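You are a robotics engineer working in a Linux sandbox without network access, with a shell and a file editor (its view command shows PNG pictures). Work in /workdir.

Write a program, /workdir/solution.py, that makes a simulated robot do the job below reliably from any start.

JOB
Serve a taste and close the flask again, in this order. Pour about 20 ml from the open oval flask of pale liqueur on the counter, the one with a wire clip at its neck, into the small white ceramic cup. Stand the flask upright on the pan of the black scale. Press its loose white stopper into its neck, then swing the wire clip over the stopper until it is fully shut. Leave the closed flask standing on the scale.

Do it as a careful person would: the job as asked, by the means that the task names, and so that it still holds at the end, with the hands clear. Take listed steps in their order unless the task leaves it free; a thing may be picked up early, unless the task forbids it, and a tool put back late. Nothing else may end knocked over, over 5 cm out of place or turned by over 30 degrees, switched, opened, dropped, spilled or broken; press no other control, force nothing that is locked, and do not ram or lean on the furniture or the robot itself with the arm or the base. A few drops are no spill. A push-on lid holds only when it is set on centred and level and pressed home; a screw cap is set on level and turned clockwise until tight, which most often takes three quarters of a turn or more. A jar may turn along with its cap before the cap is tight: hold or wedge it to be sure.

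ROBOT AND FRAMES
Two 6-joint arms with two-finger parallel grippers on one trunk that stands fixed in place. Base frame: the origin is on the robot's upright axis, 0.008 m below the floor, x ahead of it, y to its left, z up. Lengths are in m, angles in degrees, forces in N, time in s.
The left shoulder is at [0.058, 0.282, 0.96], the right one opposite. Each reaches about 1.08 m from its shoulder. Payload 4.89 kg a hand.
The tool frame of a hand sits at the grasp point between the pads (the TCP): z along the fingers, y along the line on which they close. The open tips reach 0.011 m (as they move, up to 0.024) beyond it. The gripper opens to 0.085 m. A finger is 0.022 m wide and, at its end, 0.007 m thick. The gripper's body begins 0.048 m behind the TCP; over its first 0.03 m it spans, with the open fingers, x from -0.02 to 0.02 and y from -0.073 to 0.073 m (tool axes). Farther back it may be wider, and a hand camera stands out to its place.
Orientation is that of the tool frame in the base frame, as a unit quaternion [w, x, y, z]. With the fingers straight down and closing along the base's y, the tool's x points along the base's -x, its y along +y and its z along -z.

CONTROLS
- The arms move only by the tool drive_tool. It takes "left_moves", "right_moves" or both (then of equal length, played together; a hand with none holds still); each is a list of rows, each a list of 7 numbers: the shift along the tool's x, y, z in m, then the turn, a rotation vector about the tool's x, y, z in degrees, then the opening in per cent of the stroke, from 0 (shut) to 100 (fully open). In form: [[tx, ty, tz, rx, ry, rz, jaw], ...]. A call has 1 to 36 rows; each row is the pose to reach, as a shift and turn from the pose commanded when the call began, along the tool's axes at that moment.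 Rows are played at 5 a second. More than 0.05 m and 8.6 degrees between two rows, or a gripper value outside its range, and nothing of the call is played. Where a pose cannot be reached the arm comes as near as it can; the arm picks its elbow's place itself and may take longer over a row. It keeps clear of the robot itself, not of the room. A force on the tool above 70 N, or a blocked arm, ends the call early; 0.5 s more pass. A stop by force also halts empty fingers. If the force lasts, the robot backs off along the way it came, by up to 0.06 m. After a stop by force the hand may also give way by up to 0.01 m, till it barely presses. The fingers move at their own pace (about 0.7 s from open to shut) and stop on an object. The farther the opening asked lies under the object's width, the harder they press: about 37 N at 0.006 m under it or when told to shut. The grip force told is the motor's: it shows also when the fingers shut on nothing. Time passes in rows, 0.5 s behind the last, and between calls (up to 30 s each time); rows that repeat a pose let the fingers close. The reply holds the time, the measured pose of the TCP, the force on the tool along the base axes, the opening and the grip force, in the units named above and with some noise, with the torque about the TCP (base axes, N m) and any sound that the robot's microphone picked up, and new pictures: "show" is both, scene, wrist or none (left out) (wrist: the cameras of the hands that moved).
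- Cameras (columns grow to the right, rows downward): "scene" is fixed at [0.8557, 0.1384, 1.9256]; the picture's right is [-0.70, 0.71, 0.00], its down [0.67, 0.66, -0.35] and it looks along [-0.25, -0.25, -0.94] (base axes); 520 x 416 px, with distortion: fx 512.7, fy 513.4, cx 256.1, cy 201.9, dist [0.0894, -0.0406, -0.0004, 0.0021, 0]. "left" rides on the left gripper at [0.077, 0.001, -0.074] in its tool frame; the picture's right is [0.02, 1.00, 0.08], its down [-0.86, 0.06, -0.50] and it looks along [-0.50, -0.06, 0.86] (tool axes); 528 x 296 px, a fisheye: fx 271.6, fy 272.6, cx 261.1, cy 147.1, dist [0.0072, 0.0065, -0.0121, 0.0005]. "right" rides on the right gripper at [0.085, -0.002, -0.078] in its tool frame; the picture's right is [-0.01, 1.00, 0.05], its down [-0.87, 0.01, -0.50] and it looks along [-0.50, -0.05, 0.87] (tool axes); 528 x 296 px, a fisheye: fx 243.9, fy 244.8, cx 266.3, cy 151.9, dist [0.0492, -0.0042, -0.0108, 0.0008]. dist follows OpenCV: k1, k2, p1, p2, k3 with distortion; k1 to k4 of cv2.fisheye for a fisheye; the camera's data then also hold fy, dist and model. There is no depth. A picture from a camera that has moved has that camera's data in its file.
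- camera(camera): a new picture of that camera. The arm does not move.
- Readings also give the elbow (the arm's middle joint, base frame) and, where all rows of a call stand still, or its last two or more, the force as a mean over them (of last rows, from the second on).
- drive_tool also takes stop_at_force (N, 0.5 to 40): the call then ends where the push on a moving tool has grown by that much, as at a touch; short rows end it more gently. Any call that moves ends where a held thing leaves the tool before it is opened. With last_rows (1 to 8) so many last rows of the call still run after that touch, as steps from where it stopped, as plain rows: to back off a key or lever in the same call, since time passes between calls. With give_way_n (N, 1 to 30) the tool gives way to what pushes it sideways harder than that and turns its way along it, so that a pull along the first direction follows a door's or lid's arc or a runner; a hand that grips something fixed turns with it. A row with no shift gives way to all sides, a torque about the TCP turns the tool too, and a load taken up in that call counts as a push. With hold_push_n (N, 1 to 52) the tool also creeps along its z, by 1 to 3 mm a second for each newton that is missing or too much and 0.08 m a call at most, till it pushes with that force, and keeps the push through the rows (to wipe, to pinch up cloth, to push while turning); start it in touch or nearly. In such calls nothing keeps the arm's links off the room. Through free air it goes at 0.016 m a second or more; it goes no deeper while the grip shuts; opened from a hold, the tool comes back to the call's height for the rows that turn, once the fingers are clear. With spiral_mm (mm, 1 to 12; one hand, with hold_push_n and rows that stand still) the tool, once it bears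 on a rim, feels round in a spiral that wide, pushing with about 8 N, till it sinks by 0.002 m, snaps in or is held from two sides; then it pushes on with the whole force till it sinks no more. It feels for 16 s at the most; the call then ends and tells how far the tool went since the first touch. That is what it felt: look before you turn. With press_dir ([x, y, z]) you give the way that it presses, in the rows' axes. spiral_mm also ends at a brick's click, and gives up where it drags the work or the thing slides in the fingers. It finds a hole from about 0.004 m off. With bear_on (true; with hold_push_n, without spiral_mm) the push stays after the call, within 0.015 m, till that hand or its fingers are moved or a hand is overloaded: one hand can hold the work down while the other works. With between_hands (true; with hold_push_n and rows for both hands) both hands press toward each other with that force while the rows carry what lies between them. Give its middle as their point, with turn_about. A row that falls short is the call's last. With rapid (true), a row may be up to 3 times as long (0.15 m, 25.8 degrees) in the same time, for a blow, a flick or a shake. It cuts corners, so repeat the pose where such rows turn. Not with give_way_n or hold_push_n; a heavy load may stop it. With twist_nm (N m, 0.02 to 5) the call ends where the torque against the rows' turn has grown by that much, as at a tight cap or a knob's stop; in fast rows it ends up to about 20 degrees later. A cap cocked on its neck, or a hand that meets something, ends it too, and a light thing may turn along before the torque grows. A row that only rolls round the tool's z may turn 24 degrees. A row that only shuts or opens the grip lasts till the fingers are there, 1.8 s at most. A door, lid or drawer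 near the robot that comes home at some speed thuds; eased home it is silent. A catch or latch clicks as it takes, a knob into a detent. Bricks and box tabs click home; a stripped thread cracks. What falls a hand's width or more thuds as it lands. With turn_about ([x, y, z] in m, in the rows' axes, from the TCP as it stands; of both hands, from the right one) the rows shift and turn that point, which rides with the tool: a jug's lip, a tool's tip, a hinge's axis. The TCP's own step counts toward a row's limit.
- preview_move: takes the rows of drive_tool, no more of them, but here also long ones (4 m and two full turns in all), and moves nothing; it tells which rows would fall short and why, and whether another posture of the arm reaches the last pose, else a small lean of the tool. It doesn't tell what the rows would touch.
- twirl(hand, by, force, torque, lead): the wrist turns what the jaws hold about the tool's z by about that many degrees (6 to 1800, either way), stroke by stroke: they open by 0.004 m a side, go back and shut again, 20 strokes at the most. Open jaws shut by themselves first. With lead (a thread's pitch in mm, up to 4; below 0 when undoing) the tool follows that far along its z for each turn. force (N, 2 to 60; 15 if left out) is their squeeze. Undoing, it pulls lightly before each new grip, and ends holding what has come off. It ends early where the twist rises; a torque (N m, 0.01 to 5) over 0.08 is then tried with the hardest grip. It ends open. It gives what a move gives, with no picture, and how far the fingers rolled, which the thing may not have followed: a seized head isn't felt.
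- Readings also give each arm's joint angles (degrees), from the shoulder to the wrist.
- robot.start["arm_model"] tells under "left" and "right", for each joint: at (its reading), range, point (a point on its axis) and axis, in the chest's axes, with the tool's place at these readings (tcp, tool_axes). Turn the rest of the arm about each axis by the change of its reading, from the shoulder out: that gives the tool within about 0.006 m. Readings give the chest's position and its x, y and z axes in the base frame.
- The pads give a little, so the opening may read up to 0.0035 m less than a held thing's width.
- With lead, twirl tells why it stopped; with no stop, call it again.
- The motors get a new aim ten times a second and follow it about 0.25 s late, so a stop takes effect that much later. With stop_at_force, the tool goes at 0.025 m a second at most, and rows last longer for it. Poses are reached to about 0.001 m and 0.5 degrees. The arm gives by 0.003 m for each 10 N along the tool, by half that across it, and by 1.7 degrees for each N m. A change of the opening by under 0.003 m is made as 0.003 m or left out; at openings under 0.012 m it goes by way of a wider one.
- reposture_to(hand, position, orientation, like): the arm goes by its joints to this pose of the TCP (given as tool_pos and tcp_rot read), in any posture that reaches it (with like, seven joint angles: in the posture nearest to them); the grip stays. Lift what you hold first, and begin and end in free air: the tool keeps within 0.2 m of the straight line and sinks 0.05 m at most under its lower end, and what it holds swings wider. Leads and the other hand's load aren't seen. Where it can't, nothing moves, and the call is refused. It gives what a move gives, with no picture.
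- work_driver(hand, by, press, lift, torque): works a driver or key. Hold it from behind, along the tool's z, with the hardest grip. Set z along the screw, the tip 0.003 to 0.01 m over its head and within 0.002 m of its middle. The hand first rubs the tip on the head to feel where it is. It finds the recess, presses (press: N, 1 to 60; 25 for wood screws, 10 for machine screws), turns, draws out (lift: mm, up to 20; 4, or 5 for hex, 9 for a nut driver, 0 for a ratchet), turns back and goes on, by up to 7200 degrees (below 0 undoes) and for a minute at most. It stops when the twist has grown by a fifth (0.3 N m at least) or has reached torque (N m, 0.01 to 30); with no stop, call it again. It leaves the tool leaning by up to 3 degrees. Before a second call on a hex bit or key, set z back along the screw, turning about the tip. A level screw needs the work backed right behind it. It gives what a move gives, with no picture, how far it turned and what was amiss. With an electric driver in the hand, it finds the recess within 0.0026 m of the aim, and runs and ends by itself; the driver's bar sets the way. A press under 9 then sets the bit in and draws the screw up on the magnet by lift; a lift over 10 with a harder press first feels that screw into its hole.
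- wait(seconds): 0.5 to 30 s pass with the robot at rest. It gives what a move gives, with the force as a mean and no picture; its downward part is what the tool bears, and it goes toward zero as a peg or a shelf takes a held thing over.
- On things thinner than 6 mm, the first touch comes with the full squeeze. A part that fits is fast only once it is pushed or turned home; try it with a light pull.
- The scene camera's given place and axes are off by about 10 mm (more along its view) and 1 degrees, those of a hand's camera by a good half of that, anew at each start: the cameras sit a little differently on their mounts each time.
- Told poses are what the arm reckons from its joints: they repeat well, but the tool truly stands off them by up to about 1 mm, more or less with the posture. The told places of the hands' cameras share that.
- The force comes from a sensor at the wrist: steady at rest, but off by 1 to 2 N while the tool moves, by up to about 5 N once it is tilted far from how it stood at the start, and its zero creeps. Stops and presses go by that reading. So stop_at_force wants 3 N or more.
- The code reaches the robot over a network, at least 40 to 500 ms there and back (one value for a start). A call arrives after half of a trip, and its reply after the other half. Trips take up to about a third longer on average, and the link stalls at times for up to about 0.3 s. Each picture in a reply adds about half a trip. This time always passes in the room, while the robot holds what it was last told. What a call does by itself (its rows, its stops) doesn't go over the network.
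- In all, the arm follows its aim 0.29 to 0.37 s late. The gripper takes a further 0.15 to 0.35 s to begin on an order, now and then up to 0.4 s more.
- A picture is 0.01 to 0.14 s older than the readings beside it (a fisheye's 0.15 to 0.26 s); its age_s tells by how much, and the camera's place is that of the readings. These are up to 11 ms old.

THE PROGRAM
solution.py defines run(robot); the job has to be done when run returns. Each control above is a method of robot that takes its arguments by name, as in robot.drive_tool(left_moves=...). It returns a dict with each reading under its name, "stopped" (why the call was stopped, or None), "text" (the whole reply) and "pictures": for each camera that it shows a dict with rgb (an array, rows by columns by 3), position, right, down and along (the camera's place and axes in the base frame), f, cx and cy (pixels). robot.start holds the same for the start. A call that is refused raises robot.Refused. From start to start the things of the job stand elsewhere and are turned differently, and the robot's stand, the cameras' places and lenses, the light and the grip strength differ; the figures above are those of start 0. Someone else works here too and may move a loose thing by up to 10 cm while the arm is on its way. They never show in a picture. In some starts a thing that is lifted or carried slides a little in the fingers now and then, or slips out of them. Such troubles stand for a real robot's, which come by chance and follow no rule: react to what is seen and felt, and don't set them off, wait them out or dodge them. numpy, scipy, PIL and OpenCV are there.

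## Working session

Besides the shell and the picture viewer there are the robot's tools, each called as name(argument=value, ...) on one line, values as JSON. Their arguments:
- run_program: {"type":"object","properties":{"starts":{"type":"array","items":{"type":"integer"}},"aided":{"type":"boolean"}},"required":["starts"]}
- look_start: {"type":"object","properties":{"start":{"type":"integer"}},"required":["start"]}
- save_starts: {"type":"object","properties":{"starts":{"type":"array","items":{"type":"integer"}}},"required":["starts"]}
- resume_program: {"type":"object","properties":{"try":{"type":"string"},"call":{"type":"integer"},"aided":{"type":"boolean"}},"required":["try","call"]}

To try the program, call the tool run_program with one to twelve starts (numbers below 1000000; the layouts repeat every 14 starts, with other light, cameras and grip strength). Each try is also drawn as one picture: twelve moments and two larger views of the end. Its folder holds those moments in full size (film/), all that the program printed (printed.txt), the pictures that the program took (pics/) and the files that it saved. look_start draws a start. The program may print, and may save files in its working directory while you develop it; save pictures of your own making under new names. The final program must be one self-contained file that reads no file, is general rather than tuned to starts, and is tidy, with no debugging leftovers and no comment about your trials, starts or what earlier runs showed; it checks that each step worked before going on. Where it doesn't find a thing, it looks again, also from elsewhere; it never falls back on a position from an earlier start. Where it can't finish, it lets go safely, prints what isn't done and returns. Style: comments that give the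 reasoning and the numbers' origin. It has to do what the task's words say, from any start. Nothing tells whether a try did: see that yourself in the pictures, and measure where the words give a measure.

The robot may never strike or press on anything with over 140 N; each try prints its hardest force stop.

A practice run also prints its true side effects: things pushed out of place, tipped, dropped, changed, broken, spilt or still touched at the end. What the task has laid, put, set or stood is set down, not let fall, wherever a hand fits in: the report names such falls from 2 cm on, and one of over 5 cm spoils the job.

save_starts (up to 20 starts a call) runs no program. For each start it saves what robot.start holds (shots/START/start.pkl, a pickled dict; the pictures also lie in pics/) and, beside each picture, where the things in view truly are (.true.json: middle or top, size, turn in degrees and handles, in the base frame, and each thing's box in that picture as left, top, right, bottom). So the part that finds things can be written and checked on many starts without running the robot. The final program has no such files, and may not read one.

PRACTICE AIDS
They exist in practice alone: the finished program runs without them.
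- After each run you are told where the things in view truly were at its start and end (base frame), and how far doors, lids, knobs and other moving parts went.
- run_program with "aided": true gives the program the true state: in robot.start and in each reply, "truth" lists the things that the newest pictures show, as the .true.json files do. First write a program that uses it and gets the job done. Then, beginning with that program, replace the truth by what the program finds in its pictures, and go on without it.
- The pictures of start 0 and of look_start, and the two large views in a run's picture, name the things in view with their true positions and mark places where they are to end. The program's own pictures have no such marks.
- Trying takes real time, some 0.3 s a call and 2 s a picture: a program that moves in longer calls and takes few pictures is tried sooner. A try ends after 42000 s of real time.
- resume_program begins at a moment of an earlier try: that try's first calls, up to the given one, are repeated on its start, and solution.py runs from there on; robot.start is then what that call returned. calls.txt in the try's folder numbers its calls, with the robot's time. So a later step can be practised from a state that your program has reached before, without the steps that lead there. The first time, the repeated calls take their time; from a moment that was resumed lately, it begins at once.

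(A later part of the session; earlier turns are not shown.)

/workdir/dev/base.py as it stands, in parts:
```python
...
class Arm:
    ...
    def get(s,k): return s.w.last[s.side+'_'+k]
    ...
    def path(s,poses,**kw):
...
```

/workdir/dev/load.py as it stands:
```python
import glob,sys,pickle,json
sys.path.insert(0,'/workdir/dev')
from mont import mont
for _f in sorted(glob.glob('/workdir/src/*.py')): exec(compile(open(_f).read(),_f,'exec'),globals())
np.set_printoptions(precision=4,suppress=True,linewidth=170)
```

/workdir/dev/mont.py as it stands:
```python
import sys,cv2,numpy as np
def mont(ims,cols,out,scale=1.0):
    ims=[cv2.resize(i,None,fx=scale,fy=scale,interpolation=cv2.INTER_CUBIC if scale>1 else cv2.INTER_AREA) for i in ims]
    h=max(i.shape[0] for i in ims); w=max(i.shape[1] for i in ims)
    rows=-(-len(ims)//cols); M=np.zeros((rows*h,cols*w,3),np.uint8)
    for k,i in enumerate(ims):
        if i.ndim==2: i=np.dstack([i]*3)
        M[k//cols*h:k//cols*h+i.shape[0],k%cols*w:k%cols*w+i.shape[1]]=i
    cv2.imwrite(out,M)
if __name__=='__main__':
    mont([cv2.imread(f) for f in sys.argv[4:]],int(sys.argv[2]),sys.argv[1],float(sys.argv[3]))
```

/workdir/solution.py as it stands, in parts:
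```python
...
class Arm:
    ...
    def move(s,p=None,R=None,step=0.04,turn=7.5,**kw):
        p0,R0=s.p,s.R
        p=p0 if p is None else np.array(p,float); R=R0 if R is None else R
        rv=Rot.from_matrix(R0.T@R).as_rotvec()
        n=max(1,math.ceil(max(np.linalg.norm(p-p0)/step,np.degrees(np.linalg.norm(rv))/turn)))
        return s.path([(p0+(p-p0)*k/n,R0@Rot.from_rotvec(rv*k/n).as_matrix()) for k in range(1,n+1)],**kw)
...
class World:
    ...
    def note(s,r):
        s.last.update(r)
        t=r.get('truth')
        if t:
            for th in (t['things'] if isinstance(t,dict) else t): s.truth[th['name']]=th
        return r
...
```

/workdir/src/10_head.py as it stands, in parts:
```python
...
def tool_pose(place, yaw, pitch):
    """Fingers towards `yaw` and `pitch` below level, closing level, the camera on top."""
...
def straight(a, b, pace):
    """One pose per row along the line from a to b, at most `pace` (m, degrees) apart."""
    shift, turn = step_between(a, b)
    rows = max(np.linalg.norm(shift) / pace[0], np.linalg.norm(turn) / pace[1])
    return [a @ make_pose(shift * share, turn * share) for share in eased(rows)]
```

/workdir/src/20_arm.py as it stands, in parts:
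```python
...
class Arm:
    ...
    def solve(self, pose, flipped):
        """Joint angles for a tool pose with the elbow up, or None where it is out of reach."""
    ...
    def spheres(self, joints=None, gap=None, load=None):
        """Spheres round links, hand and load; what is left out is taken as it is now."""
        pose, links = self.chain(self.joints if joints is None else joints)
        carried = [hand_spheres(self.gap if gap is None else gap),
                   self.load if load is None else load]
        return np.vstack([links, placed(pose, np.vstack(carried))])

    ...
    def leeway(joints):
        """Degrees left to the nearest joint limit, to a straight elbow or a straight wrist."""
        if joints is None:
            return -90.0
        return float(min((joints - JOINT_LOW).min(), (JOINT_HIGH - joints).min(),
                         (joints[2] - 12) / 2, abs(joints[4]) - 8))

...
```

View /workdir/pics/all_scene.png

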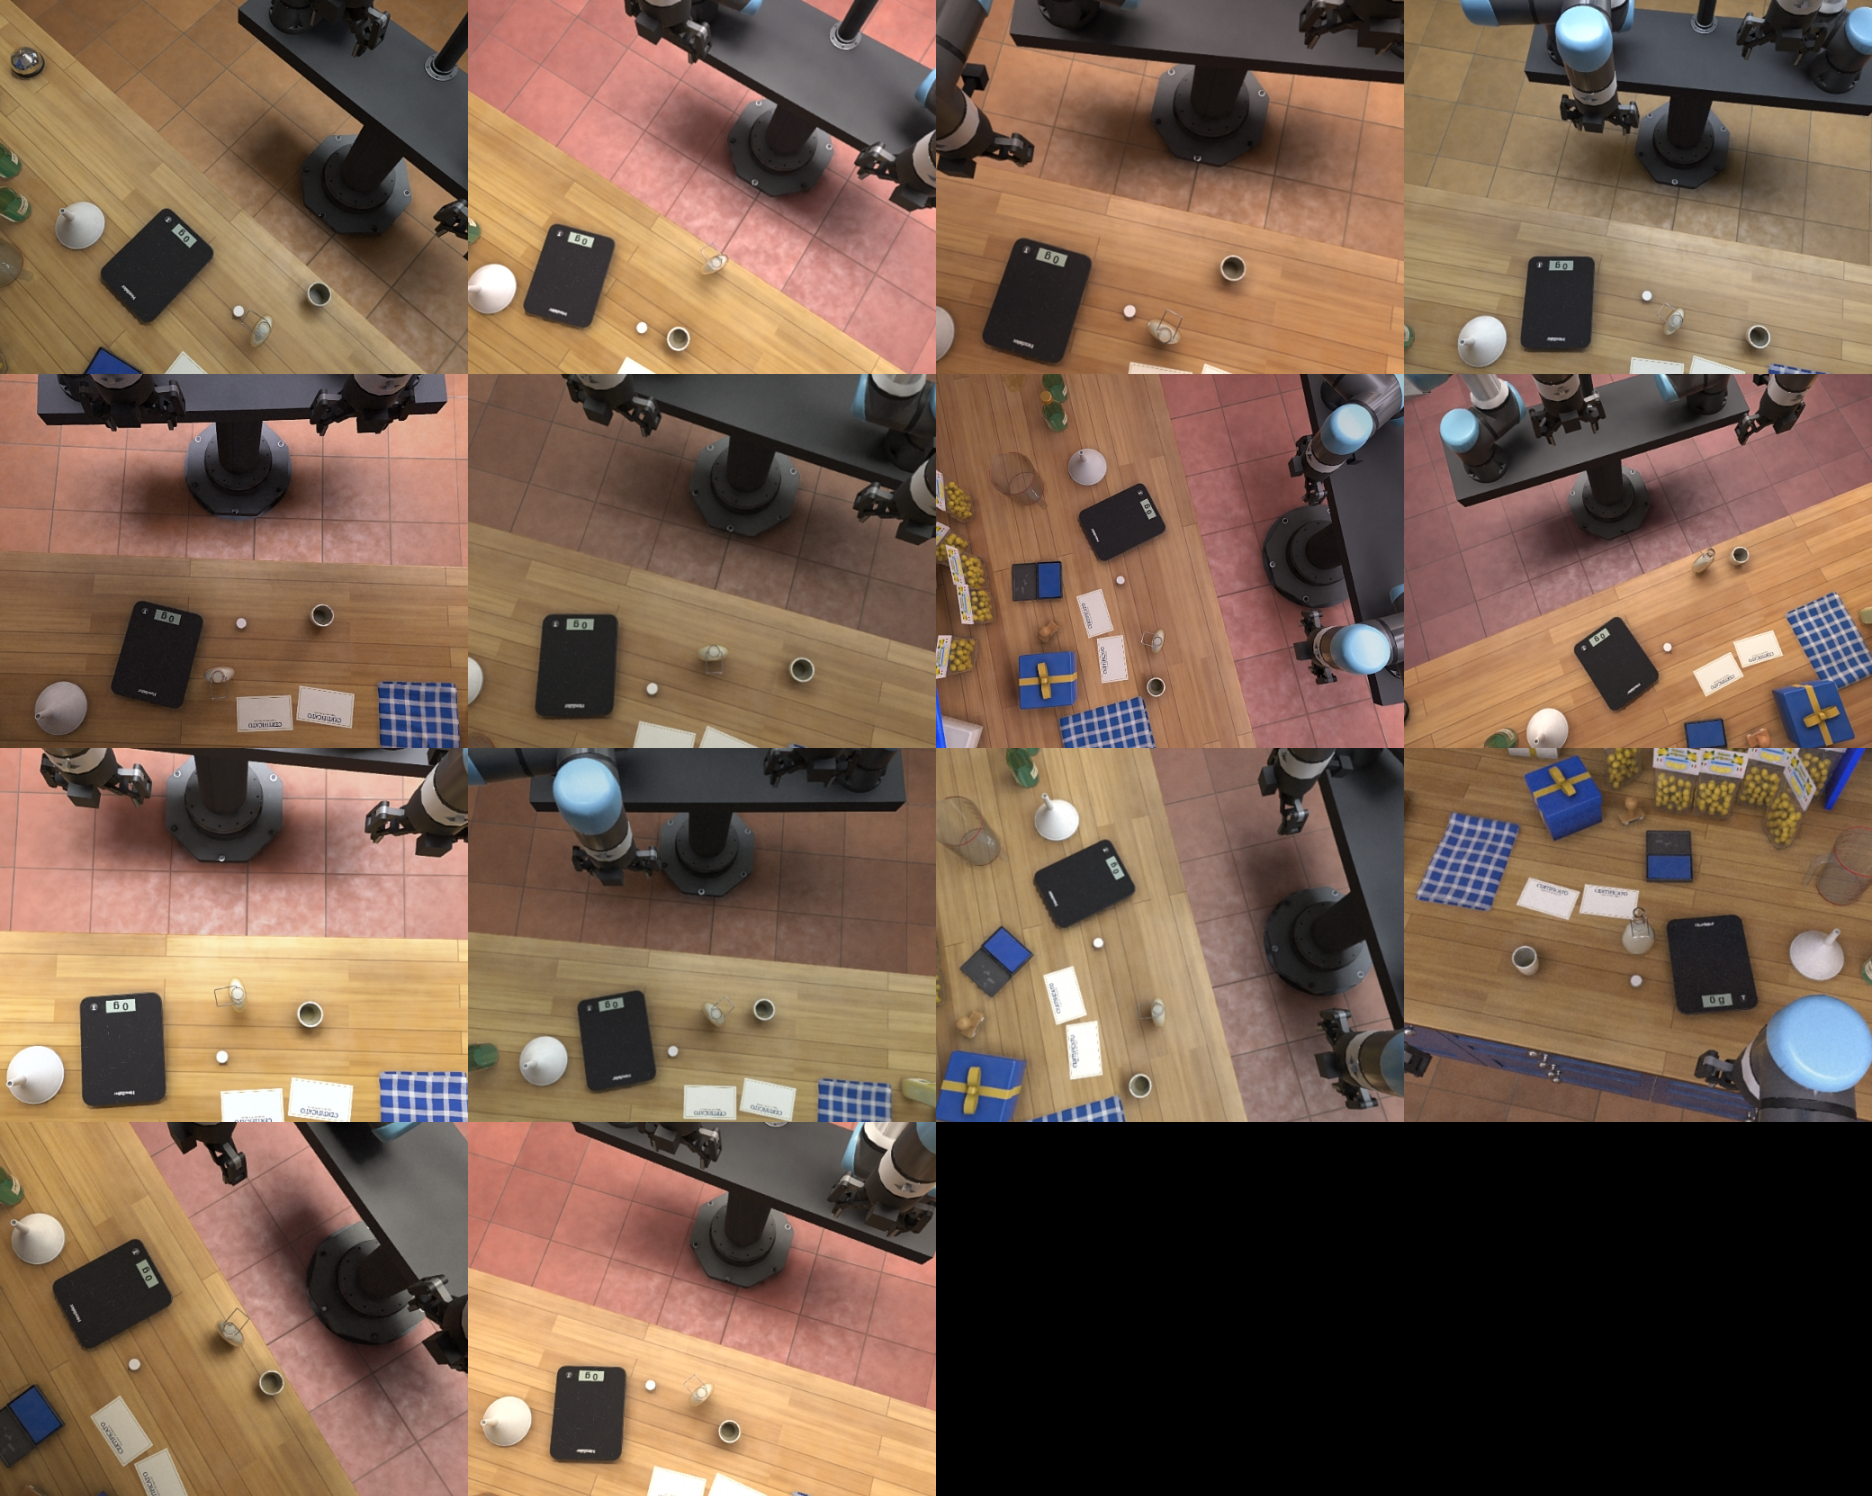

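```bash
cd /workdir && cat > dev/t_survey.py <<'E'
import sys; sys.path.insert(0,'dev')
from load import *
S=[pickle.load(open(f,'rb')) for f in sorted(glob.glob('shots/*/start.pkl'))]
for side in('left','right'):
    P=np.array([s[side+'_tool_pos'] for s in S]); print(side,P.min(0),P.max(0))
    Q=np.array([s[side+'_tcp_rot'] for s in S]); print(np.abs(Q).min(0),np.abs(Q).max(0))
print({k:(v if k!='rgb' else v.shape) for k,v in S[0]['pictures']['left'].items()})
print(set((s['pictures'][c].get('model'),s['pictures'][c]['rgb'].shape,c) for s in S for c in s['pictures']))
arm=Arm(None,'right',dict(S[0]))
V=[(0.45,-0.35,1.2,180,90),(0.58,-0.22,1.17,200,108),(0.8,-0.27,1.17,250,110),(0.68,0.04,1.17,160,97),(0.76,-0.1,1.15,90,50),(0.62,-0.22,1.15,50,35),(0.45,-0.35,1.2,180,90)]
prev=arm.pose
for v in V:
    p=tool_pose(v[:3],*v[3:]); J=np.array([arm.solve(q,False) for q in straight(prev,p,BRISK)]); prev=p
    print(v,J[-1],min(arm.leeway(j) for j in J),np.abs(np.diff(J,axis=0)).max(),len(J), min((arm.spheres(j)[:,2]-arm.spheres(j)[:,3]).min() for j in J))
E
python dev/t_survey.py
```

```text
left [0.3474 0.0604 1.1934] [0.5435 0.4866 1.2897]
[0. 0. 1. 0.] [0.001 0.002 1.    0.001]
right [ 0.345  -0.3933  1.1756] [ 0.5815 -0.0305  1.2922]
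[0. 0. 1. 0.] [0.001 0.001 1.    0.001]
{'position': array([0.4088, 0.2809, 1.2711]), 'right': array([-0.0248,  0.9961, -0.0843]), 'down': array([0.8638, 0.0638, 0.4999]), 'along': array([ 0.5033, -0.0604, -0.862 ]), 'f': 271.6, 'cx': 261.1, 'cy': 147.1, 'fy': 272.6, 'dist': array([ 0.0072,  0.0065, -0.0121,  0.0005]), 'model': 'fisheye', 'age_s': 0.258, 'rgb': (296, 528, 3)}
{('radial', (416, 520, 3), 'scene'), ('fisheye', (296, 528, 3), 'right'), ('fisheye', (296, 528, 3), 'left')}
(0.45, -0.35, 1.2, 180, 90) [ -9.5909 -15.3382  94.7339  79.3957  90.      -9.5909] 32.08737481326472 5.945049885593219 10 1.1068474473332208
(0.58, -0.22, 1.17, 200, 108) [  5.0696  -3.2065  95.2726 109.4958  85.4335 -14.23  ] 41.42695568676584 6.76734950687927 7 1.1074518240467328
(0.8, -0.27, 1.17, 250, 110) [ -5.002   30.5568  50.3355  86.2732  70.7088 -74.0868] 19.16777403844004 8.470079251162389 11 1.0837532681421485
(0.68, 0.04, 1.17, 160, 97) [28.2311 39.3073 33.9085 77.8917 95.2151 48.018 ] 10.954247243559696 9.590482924234555 20 1.064095793359812
(0.76, -0.1, 1.15, 90, 50) [ 2.4802 30.3207 58.9648 91.365  50.045  93.2362] 10.950990756987743 4.012841439625291 18 1.0641155876623976
(0.62, -0.22, 1.15, 50, 35) [-11.5804  -4.0759 116.7851 146.9128  43.9098 133.3333] 24.75732308489306 10.170780493749731 9 1.086941971237478
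(0.45, -0.35, 1.2, 180, 90) [ -9.5909 -15.3382  94.7339  79.3957  90.      -9.5909] 33.83479623339783 8.669042439652387 29 1.1069858079087593
```

```bash
cd /workdir && cat > dev/rec.py <<'E'


# ---- dev harness
import pickle as _pk, inspect as _ins
np.set_printoptions(precision=4, suppress=True, linewidth=170)
class _Rec:
    def __init__(s, robot):
        s._r = robot; s.start = robot.start; s.Refused = robot.Refused; s.log = [('start', {}, dict(robot.start), [])]; s.truth = {}
        s._t(robot.start)
    def _t(s, r):
        for th in r.get('truth') or []: s.truth[th['name']] = th
    def __getattr__(s, name):
        f = getattr(s._r, name)
        def call(**kw):
            r = f(**kw); s._t(r)
            fr = _ins.currentframe(); st = []
            while fr: st.append(fr.f_code.co_name); fr = fr.f_back
            s.log.append((name, kw, r, st[1:8])); return r
        return call
    def save(s): _pk.dump(s.log, open('log.pkl', 'wb'))
E
cat > dev/x_survey.py <<'E'
def run(robot):
    robot=_Rec(robot)
    try:
        rd=dict(robot.start); arms=[Arm(robot,s,rd) for s in('left','right')]
        def P(arm,v): return tool_pose((v[0],v[1]*arm.sign,v[2]),v[3]*arm.sign,v[4])
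        park=(0.42,-0.38,1.22,180,90)
        for a in arms: a.move(P(a,park),BRISK)
        robot.camera(camera='scene')
        for a in arms:
            for v in [(0.58,-0.22,1.17,200,108),(0.8,-0.27,1.17,250,110),(0.64,0.0,1.17,165,100),(0.76,-0.1,1.15,90,50),(0.62,-0.22,1.15,50,35)]:
                a.move(P(a,v),BRISK); a.note(robot.camera(camera=a.side))
            a.move(P(a,park),BRISK)
    finally: robot.save()
E
cat > dev/build.sh <<'E'
#!/bin/sh
cd /workdir
if [ -z "$1" ]; then cat src/*.py > solution.py; else cat src/*.py dev/rec.py "$@" > solution.py; fi
python -m py_compile solution.py && wc -l solution.py
E
chmod +x dev/build.sh; dev/build.sh dev/x_survey.py
```

```text
307 solution.py
```

run_program(starts=[0,1,2,3,4,5,6], aided=true)

```text
start 0: the program ran to its end; ended at 55 s after 25 calls; force stops 0; side effects: none; picture: runs/016_start0/film.png
truly, at the start (base frame, m): large clip top flask middle [0.786, 0.139, 0.949], turned 13.0 degrees; ceramic tasting cup middle [0.643, 0.173, 0.887], turned -179.0 degrees; kitchen scale pan top [0.863, -0.131, 0.876], turned -88.0 degrees; wire clip middle [0.792, 0.114, 1.016], turned to 85.0 degrees (shut 0.0, open 85.0)
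truly, at the end (base frame, m): large clip top flask middle [0.786, 0.139, 0.949], turned 13.0 degrees; ceramic tasting cup middle [0.643, 0.173, 0.887], turned -179.0 degrees; kitchen scale pan top [0.863, -0.131, 0.876], turned -88.0 degrees; wire clip middle [0.792, 0.114, 1.016], turned to 85.0 degrees (shut 0.0, open 85.0)
truly, parts that move: wire clip turns from 0 (shut) to 85 (open) degrees: 85 at the start, 85 to 85 on the way, 85 at the end; top base unit drawer slides from 0 (shut) to 475 (open) mm: 0 at the start, 0 to 0 on the way, 0 at the end; kitchen scale tare button slides from 0 (shut) to 2 (open) mm: -0 at the start, -0 to -0 on the way, -0 at the end; second top base unit drawer slides from 0 (shut) to 475 (open) mm: 0 at the start, 0 to 0 on the way, 0 at the end

start 1: the program ran to its end; ended at 65 s after 25 calls; force stops 0; side effects: none; picture: runs/016_start1/film.png
truly, at the start (base frame, m): large clip top flask middle [0.665, 0.025, 0.942], turned -28.0 degrees; ceramic tasting cup middle [0.849, 0.042, 0.88], turned 112.0 degrees; kitchen scale pan top [0.885, -0.254, 0.869], turned -73.0 degrees; wire clip middle [0.653, 0.002, 1.009], turned to 85.0 degrees (shut 0.0, open 85.0)
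truly, at the end (base frame, m): large clip top flask middle [0.665, 0.025, 0.942], turned -28.0 degrees; ceramic tasting cup middle [0.849, 0.042, 0.88], turned 112.0 degrees; kitchen scale pan top [0.885, -0.254, 0.869], turned -73.0 degrees; wire clip middle [0.653, 0.002, 1.009], turned to 85.0 degrees (shut 0.0, open 85.0)
truly, parts that move: wire clip turns from 0 (shut) to 85 (open) degrees: 85 at the start, 85 to 85 on the way, 85 at the end; top base unit drawer slides from 0 (shut) to 475 (open) mm: 0 at the start, 0 to 0 on the way, 0 at the end; kitchen scale tare button slides from 0 (shut) to 2 (open) mm: -0 at the start, -0 to -0 on the way, -0 at the end

start 2: the program ran to its end; ended at 55 s after 25 calls; force stops 0; side effects: none; picture: runs/016_start2/film.png
truly, at the start (base frame, m): large clip top flask middle [0.811, -0.104, 0.949], turned -110.0 degrees; ceramic tasting cup middle [0.676, 0.021, 0.888], turned -44.0 degrees; kitchen scale pan top [0.796, -0.368, 0.876], turned -99.0 degrees; wire clip middle [0.786, -0.095, 1.017], turned to 85.0 degrees (shut 0.0, open 85.0); kitchen scale tare button middle [0.684, -0.406, 0.877], slid to -0.0 (shut 0.0, open 0.002); kitchen scale middle [0.778, -0.365, 0.867], turned -99.0 degrees
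truly, at the end (base frame, m): large clip top flask middle [0.811, -0.104, 0.949], turned -110.0 degrees; ceramic tasting cup middle [0.676, 0.021, 0.888], turned -44.0 degrees; kitchen scale pan top [0.796, -0.368, 0.876], turned -99.0 degrees; wire clip middle [0.786, -0.095, 1.017], turned to 85.0 degrees (shut 0.0, open 85.0); kitchen scale tare button middle [0.684, -0.406, 0.877], slid to -0.0 (shut 0.0, open 0.002)
truly, parts that move: wire clip turns from 0 (shut) to 85 (open) degrees: 85 at the start, 85 to 85 on the way, 85 at the end; kitchen scale tare button slides from 0 (shut) to 2 (open) mm: -0 at the start, -0 to -0 on the way, -0 at the end; top base unit drawer slides from 0 (shut) to 475 (open) mm: 0 at the start, 0 to 0 on the way, 0 at the end

start 3: the program ran to its end; ended at 59 s after 25 calls; force stops 0; side effects: none; picture: runs/016_start3/film.png
truly, at the start (base frame, m): large clip top flask middle [0.867, -0.016, 0.948], turned -28.0 degrees; ceramic tasting cup middle [0.877, 0.184, 0.886], turned -133.0 degrees; kitchen scale pan top [0.868, -0.3, 0.875], turned -84.0 degrees; wire clip middle [0.855, -0.038, 1.015], turned to 85.0 degrees (shut 0.0, open 85.0); kitchen scale tare button middle [0.77, -0.366, 0.876], slid to -0.0 (shut 0.0, open 0.002)
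truly, at the end (base frame, m): large clip top flask middle [0.867, -0.016, 0.948], turned -28.0 degrees; ceramic tasting cup middle [0.877, 0.184, 0.886], turned -133.0 degrees; kitchen scale pan top [0.868, -0.3, 0.875], turned -84.0 degrees; wire clip middle [0.855, -0.038, 1.015], turned to 85.0 degrees (shut 0.0, open 85.0)
truly, parts that move: wire clip turns from 0 (shut) to 85 (open) degrees: 85 at the start, 85 to 85 on the way, 85 at the end; kitchen scale tare button slides from 0 (shut) to 2 (open) mm: -0 at the start, -0 to -0 on the way, -0 at the end; top base unit drawer slides from 0 (shut) to 475 (open) mm: 0 at the start, 0 to 0 on the way, 0 at the end

start 4: the program ran to its end; ended at 66 s after 25 calls; force stops 0; side effects: none; picture: runs/016_start4/film.png
truly, at the start (base frame, m): large clip top flask middle [0.856, -0.079, 0.941], turned 95.0 degrees; ceramic tasting cup middle [0.735, 0.159, 0.879], turned -97.0 degrees; kitchen scale pan top [0.825, -0.227, 0.868], turned -105.0 degrees; wire clip middle [0.882, -0.077, 1.008], turned to 85.0 degrees (shut 0.0, open 85.0)
truly, at the end (base frame, m): large clip top flask middle [0.856, -0.079, 0.941], turned 95.0 degrees; ceramic tasting cup middle [0.735, 0.159, 0.879], turned -97.0 degrees; kitchen scale pan top [0.825, -0.227, 0.868], turned -105.0 degrees; wire clip middle [0.882, -0.077, 1.008], turned to 85.0 degrees (shut 0.0, open 85.0)
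truly, parts that move: wire clip turns from 0 (shut) to 85 (open) degrees: 85 at the start, 85 to 85 on the way, 85 at the end; kitchen scale tare button slides from 0 (shut) to 2 (open) mm: -0 at the start, -0 to -0 on the way, -0 at the end; top base unit drawer slides from 0 (shut) to 475 (open) mm: 0 at the start, 0 to 0 on the way, 0 at the end

start 5: the program ran to its end; ended at 55 s after 25 calls; force stops 0; side effects: none; picture: runs/016_start5/film.png
truly, at the start (base frame, m): large clip top flask middle [0.746, 0.111, 0.948], turned 113.0 degrees; ceramic tasting cup middle [0.712, 0.303, 0.886], turned 45.0 degrees; kitchen scale pan top [0.886, -0.159, 0.875], turned -70.0 degrees; wire clip middle [0.77, 0.121, 1.015], turned to 85.0 degrees (shut 0.0, open 85.0)
truly, at the end (base frame, m): large clip top flask middle [0.746, 0.111, 0.948], turned 113.0 degrees; ceramic tasting cup middle [0.712, 0.303, 0.886], turned 45.0 degrees; kitchen scale pan top [0.886, -0.159, 0.875], turned -70.0 degrees; wire clip middle [0.77, 0.121, 1.015], turned to 85.0 degrees (shut 0.0, open 85.0)
truly, parts that move: wire clip turns from 0 (shut) to 85 (open) degrees: 85 at the start, 85 to 85 on the way, 85 at the end; top base unit drawer slides from 0 (shut) to 475 (open) mm: 0 at the start, 0 to 0 on the way, 0 at the end; kitchen scale tare button slides from 0 (shut) to 2 (open) mm: -0 at the start, -0 to -0 on the way, -0 at the end

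start 6: the program ran to its end; ended at 58 s after 25 calls; force stops 0; side effects: none; picture: runs/016_start6/film.png
truly, at the start (base frame, m): large clip top flask middle [0.778, 0.259, 0.936], turned 66.0 degrees; ceramic tasting cup middle [0.805, 0.381, 0.874], turned -30.0 degrees; kitchen scale pan top [0.843, -0.099, 0.863], turned -73.0 degrees; wire clip middle [0.802, 0.249, 1.003], turned to 85.0 degrees (shut 0.0, open 85.0)
truly, at the end (base frame, m): large clip top flask middle [0.778, 0.259, 0.936], turned 66.0 degrees; ceramic tasting cup middle [0.805, 0.381, 0.874], turned -30.0 degrees; kitchen scale pan top [0.843, -0.099, 0.863], turned -73.0 degrees; wire clip middle [0.802, 0.249, 1.003], turned to 85.0 degrees (shut 0.0, open 85.0)
truly, parts that move: wire clip turns from 0 (shut) to 85 (open) degrees: 85 at the start, 85 to 85 on the way, 85 at the end; top base unit drawer slides from 0 (shut) to 475 (open) mm: 0 at the start, 0 to 0 on the way, 0 at the end; kitchen scale tare button slides from 0 (shut) to 2 (open) mm: -0 at the start, -0 to -0 on the way, -0 at the end; second top base unit drawer slides from 0 (shut) to 475 (open) mm: 0 at the start, 0 to 0 on the way, 0 at the end
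```

run_program(starts=[7,8,9,10,11,12,13], aided=true)

```text
start 7: the program ran to its end; ended at 57 s after 25 calls; force stops 0; side effects: none; picture: runs/017_start7/film.png
truly, at the start (base frame, m): large clip top flask middle [0.67, 0.141, 0.947], turned -82.0 degrees; ceramic tasting cup middle [0.683, 0.26, 0.885], turned 57.0 degrees; kitchen scale pan top [0.874, -0.194, 0.874], turned -74.0 degrees; wire clip middle [0.644, 0.138, 1.014], turned to 85.0 degrees (shut 0.0, open 85.0)
truly, at the end (base frame, m): large clip top flask middle [0.67, 0.141, 0.947], turned -82.0 degrees; ceramic tasting cup middle [0.683, 0.26, 0.885], turned 57.0 degrees; kitchen scale pan top [0.874, -0.194, 0.874], turned -74.0 degrees; wire clip middle [0.644, 0.138, 1.014], turned to 85.0 degrees (shut 0.0, open 85.0)
truly, parts that move: wire clip turns from 0 (shut) to 85 (open) degrees: 85 at the start, 85 to 85 on the way, 85 at the end; top base unit drawer slides from 0 (shut) to 475 (open) mm: 0 at the start, 0 to 0 on the way, 0 at the end; kitchen scale tare button slides from 0 (shut) to 2 (open) mm: -0 at the start, -0 to -0 on the way, -0 at the end

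start 8: the program ran to its end; ended at 56 s after 25 calls; force stops 0; side effects: none; picture: runs/017_start8/film.png
truly, at the start (base frame, m): large clip top flask middle [0.741, 0.129, 0.949], turned 17.0 degrees; ceramic tasting cup middle [0.763, 0.278, 0.887], turned -180.0 degrees; kitchen scale pan top [0.891, -0.091, 0.876], turned -80.0 degrees; wire clip middle [0.748, 0.105, 1.016], turned to 85.0 degrees (shut 0.0, open 85.0)
truly, at the end (base frame, m): large clip top flask middle [0.741, 0.129, 0.949], turned 17.0 degrees; ceramic tasting cup middle [0.763, 0.278, 0.887], turned -180.0 degrees; kitchen scale pan top [0.891, -0.091, 0.876], turned -80.0 degrees; wire clip middle [0.748, 0.105, 1.016], turned to 85.0 degrees (shut 0.0, open 85.0)
truly, parts that move: wire clip turns from 0 (shut) to 85 (open) degrees: 85 at the start, 85 to 85 on the way, 85 at the end; top base unit drawer slides from 0 (shut) to 475 (open) mm: 0 at the start, 0 to 0 on the way, 0 at the end; kitchen scale tare button slides from 0 (shut) to 2 (open) mm: -0 at the start, -0 to -0 on the way, -0 at the end; second top base unit drawer slides from 0 (shut) to 475 (open) mm: 0 at the start, 0 to 0 on the way, 0 at the end

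start 9: the program ran to its end; ended at 55 s after 25 calls; force stops 0; side effects: none; picture: runs/017_start9/film.png
truly, at the start (base frame, m): large clip top flask middle [0.775, -0.03, 0.951], turned -138.0 degrees; ceramic tasting cup middle [0.765, 0.093, 0.889], turned 79.0 degrees; kitchen scale pan top [0.852, -0.265, 0.878], turned -80.0 degrees; wire clip middle [0.758, -0.011, 1.018], turned to 85.0 degrees (shut 0.0, open 85.0); kitchen scale tare button middle [0.759, -0.337, 0.879], slid to -0.0 (shut 0.0, open 0.002)
truly, at the end (base frame, m): large clip top flask middle [0.775, -0.03, 0.951], turned -138.0 degrees; ceramic tasting cup middle [0.765, 0.093, 0.889], turned 79.0 degrees; kitchen scale pan top [0.852, -0.265, 0.878], turned -80.0 degrees; wire clip middle [0.758, -0.011, 1.018], turned to 85.0 degrees (shut 0.0, open 85.0)
truly, parts that move: wire clip turns from 0 (shut) to 85 (open) degrees: 85 at the start, 85 to 85 on the way, 85 at the end; kitchen scale tare button slides from 0 (shut) to 2 (open) mm: -0 at the start, -0 to -0 on the way, -0 at the end; top base unit drawer slides from 0 (shut) to 475 (open) mm: 0 at the start, 0 to 0 on the way, 0 at the end

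start 10: the program ran to its end; ended at 62 s after 25 calls; force stops 0; side effects: none; picture: runs/017_start10/film.png
truly, at the start (base frame, m): large clip top flask middle [0.764, 0.217, 0.931], turned 85.0 degrees; ceramic tasting cup middle [0.837, 0.368, 0.869], turned 115.0 degrees; kitchen scale pan top [0.899, -0.142, 0.858], turned -74.0 degrees; wire clip middle [0.789, 0.215, 0.998], turned to 85.0 degrees (shut 0.0, open 85.0)
truly, at the end (base frame, m): large clip top flask middle [0.764, 0.217, 0.931], turned 85.0 degrees; ceramic tasting cup middle [0.837, 0.368, 0.869], turned 115.0 degrees; kitchen scale pan top [0.899, -0.142, 0.858], turned -74.0 degrees; wire clip middle [0.789, 0.215, 0.998], turned to 85.0 degrees (shut 0.0, open 85.0)
truly, parts that move: wire clip turns from 0 (shut) to 85 (open) degrees: 85 at the start, 85 to 85 on the way, 85 at the end; kitchen scale tare button slides from 0 (shut) to 2 (open) mm: -0 at the start, -0 to -0 on the way, -0 at the end

start 11: the program ran to its end; ended at 57 s after 25 calls; force stops 0; side effects: none; picture: runs/017_start11/film.png
truly, at the start (base frame, m): large clip top flask middle [0.804, 0.036, 0.949], turned -66.0 degrees; ceramic tasting cup middle [0.693, 0.247, 0.887], turned 76.0 degrees; kitchen scale pan top [0.836, -0.115, 0.876], turned -67.0 degrees; wire clip middle [0.781, 0.026, 1.016], turned to 85.0 degrees (shut 0.0, open 85.0); kitchen scale tare button middle [0.763, -0.207, 0.877], slid to -0.0 (shut 0.0, open 0.002); bottle stopper middle [0.731, 0.016, 0.867], turned -122.0 degrees
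truly, at the end (base frame, m): large clip top flask middle [0.804, 0.036, 0.949], turned -66.0 degrees; ceramic tasting cup middle [0.693, 0.247, 0.887], turned 76.0 degrees; kitchen scale pan top [0.836, -0.115, 0.876], turned -67.0 degrees; wire clip middle [0.781, 0.026, 1.016], turned to 85.0 degrees (shut 0.0, open 85.0)
truly, parts that move: wire clip turns from 0 (shut) to 85 (open) degrees: 85 at the start, 85 to 85 on the way, 85 at the end; kitchen scale tare button slides from 0 (shut) to 2 (open) mm: -0 at the start, -0 to -0 on the way, -0 at the end; top base unit drawer slides from 0 (shut) to 475 (open) mm: 0 at the start, 0 to 0 on the way, 0 at the end; second top base unit drawer slides from 0 (shut) to 475 (open) mm: 0 at the start, 0 to 0 on the way, 0 at the end

start 12: the program ran to its end; ended at 56 s after 25 calls; force stops 0; side effects: none; picture: runs/017_start12/film.png
truly, at the start (base frame, m): large clip top flask middle [0.596, -0.073, 0.938], turned -73.0 degrees; ceramic tasting cup middle [0.58, 0.057, 0.876], turned 160.0 degrees; kitchen scale pan top [0.777, -0.293, 0.865], turned -94.0 degrees; wire clip middle [0.571, -0.081, 1.005], turned to 85.0 degrees (shut 0.0, open 85.0); kitchen scale tare button middle [0.669, -0.34, 0.866], slid to -0.0 (shut 0.0, open 0.002)
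truly, at the end (base frame, m): large clip top flask middle [0.596, -0.073, 0.938], turned -73.0 degrees; ceramic tasting cup middle [0.58, 0.057, 0.876], turned 160.0 degrees; kitchen scale pan top [0.777, -0.293, 0.865], turned -94.0 degrees; wire clip middle [0.571, -0.081, 1.005], turned to 85.0 degrees (shut 0.0, open 85.0); kitchen scale tare button middle [0.669, -0.34, 0.866], slid to -0.0 (shut 0.0, open 0.002)
truly, parts that move: wire clip turns from 0 (shut) to 85 (open) degrees: 85 at the start, 85 to 85 on the way, 85 at the end; kitchen scale tare button slides from 0 (shut) to 2 (open) mm: -0 at the start, -0 to -0 on the way, -0 at the end; top base unit drawer slides from 0 (shut) to 475 (open) mm: 0 at the start, 0 to 0 on the way, 0 at the end

start 13: the program ran to its end; ended at 58 s after 25 calls; force stops 0; side effects: none; picture: runs/017_start13/film.png
truly, at the start (base frame, m): large clip top flask middle [0.755, 0.12, 0.948], turned -26.0 degrees; ceramic tasting cup middle [0.806, 0.212, 0.887], turned -100.0 degrees; kitchen scale pan top [0.914, -0.108, 0.875], turned -68.0 degrees; wire clip middle [0.743, 0.097, 1.016], turned to 85.0 degrees (shut 0.0, open 85.0)
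truly, at the end (base frame, m): large clip top flask middle [0.755, 0.12, 0.948], turned -26.0 degrees; ceramic tasting cup middle [0.806, 0.212, 0.887], turned -100.0 degrees; kitchen scale pan top [0.914, -0.108, 0.875], turned -68.0 degrees; wire clip middle [0.743, 0.097, 1.016], turned to 85.0 degrees (shut 0.0, open 85.0)
truly, parts that move: wire clip turns from 0 (shut) to 85 (open) degrees: 85 at the start, 85 to 85 on the way, 85 at the end; top base unit drawer slides from 0 (shut) to 475 (open) mm: 0 at the start, 0 to 0 on the way, 0 at the end; kitchen scale tare button slides from 0 (shut) to 2 (open) mm: -0 at the start, -0 to -0 on the way, -0 at the end; second top base unit drawer slides from 0 (shut) to 475 (open) mm: 0 at the start, 0 to 0 on the way, 0 at the end
```

```bash
cd /workdir && python dev/mont.py pics/m.png 3 1 runs/016_start2/pics/*.png; ls runs/016_start2/pics | grep png
```

```text
000_left.png
000_right.png
000_scene.png
004_scene.png
006_left.png
009_left.png
011_left.png
014_left.png
016_left.png
020_right.png
023_right.png
025_right.png
028_right.png
030_right.png
```

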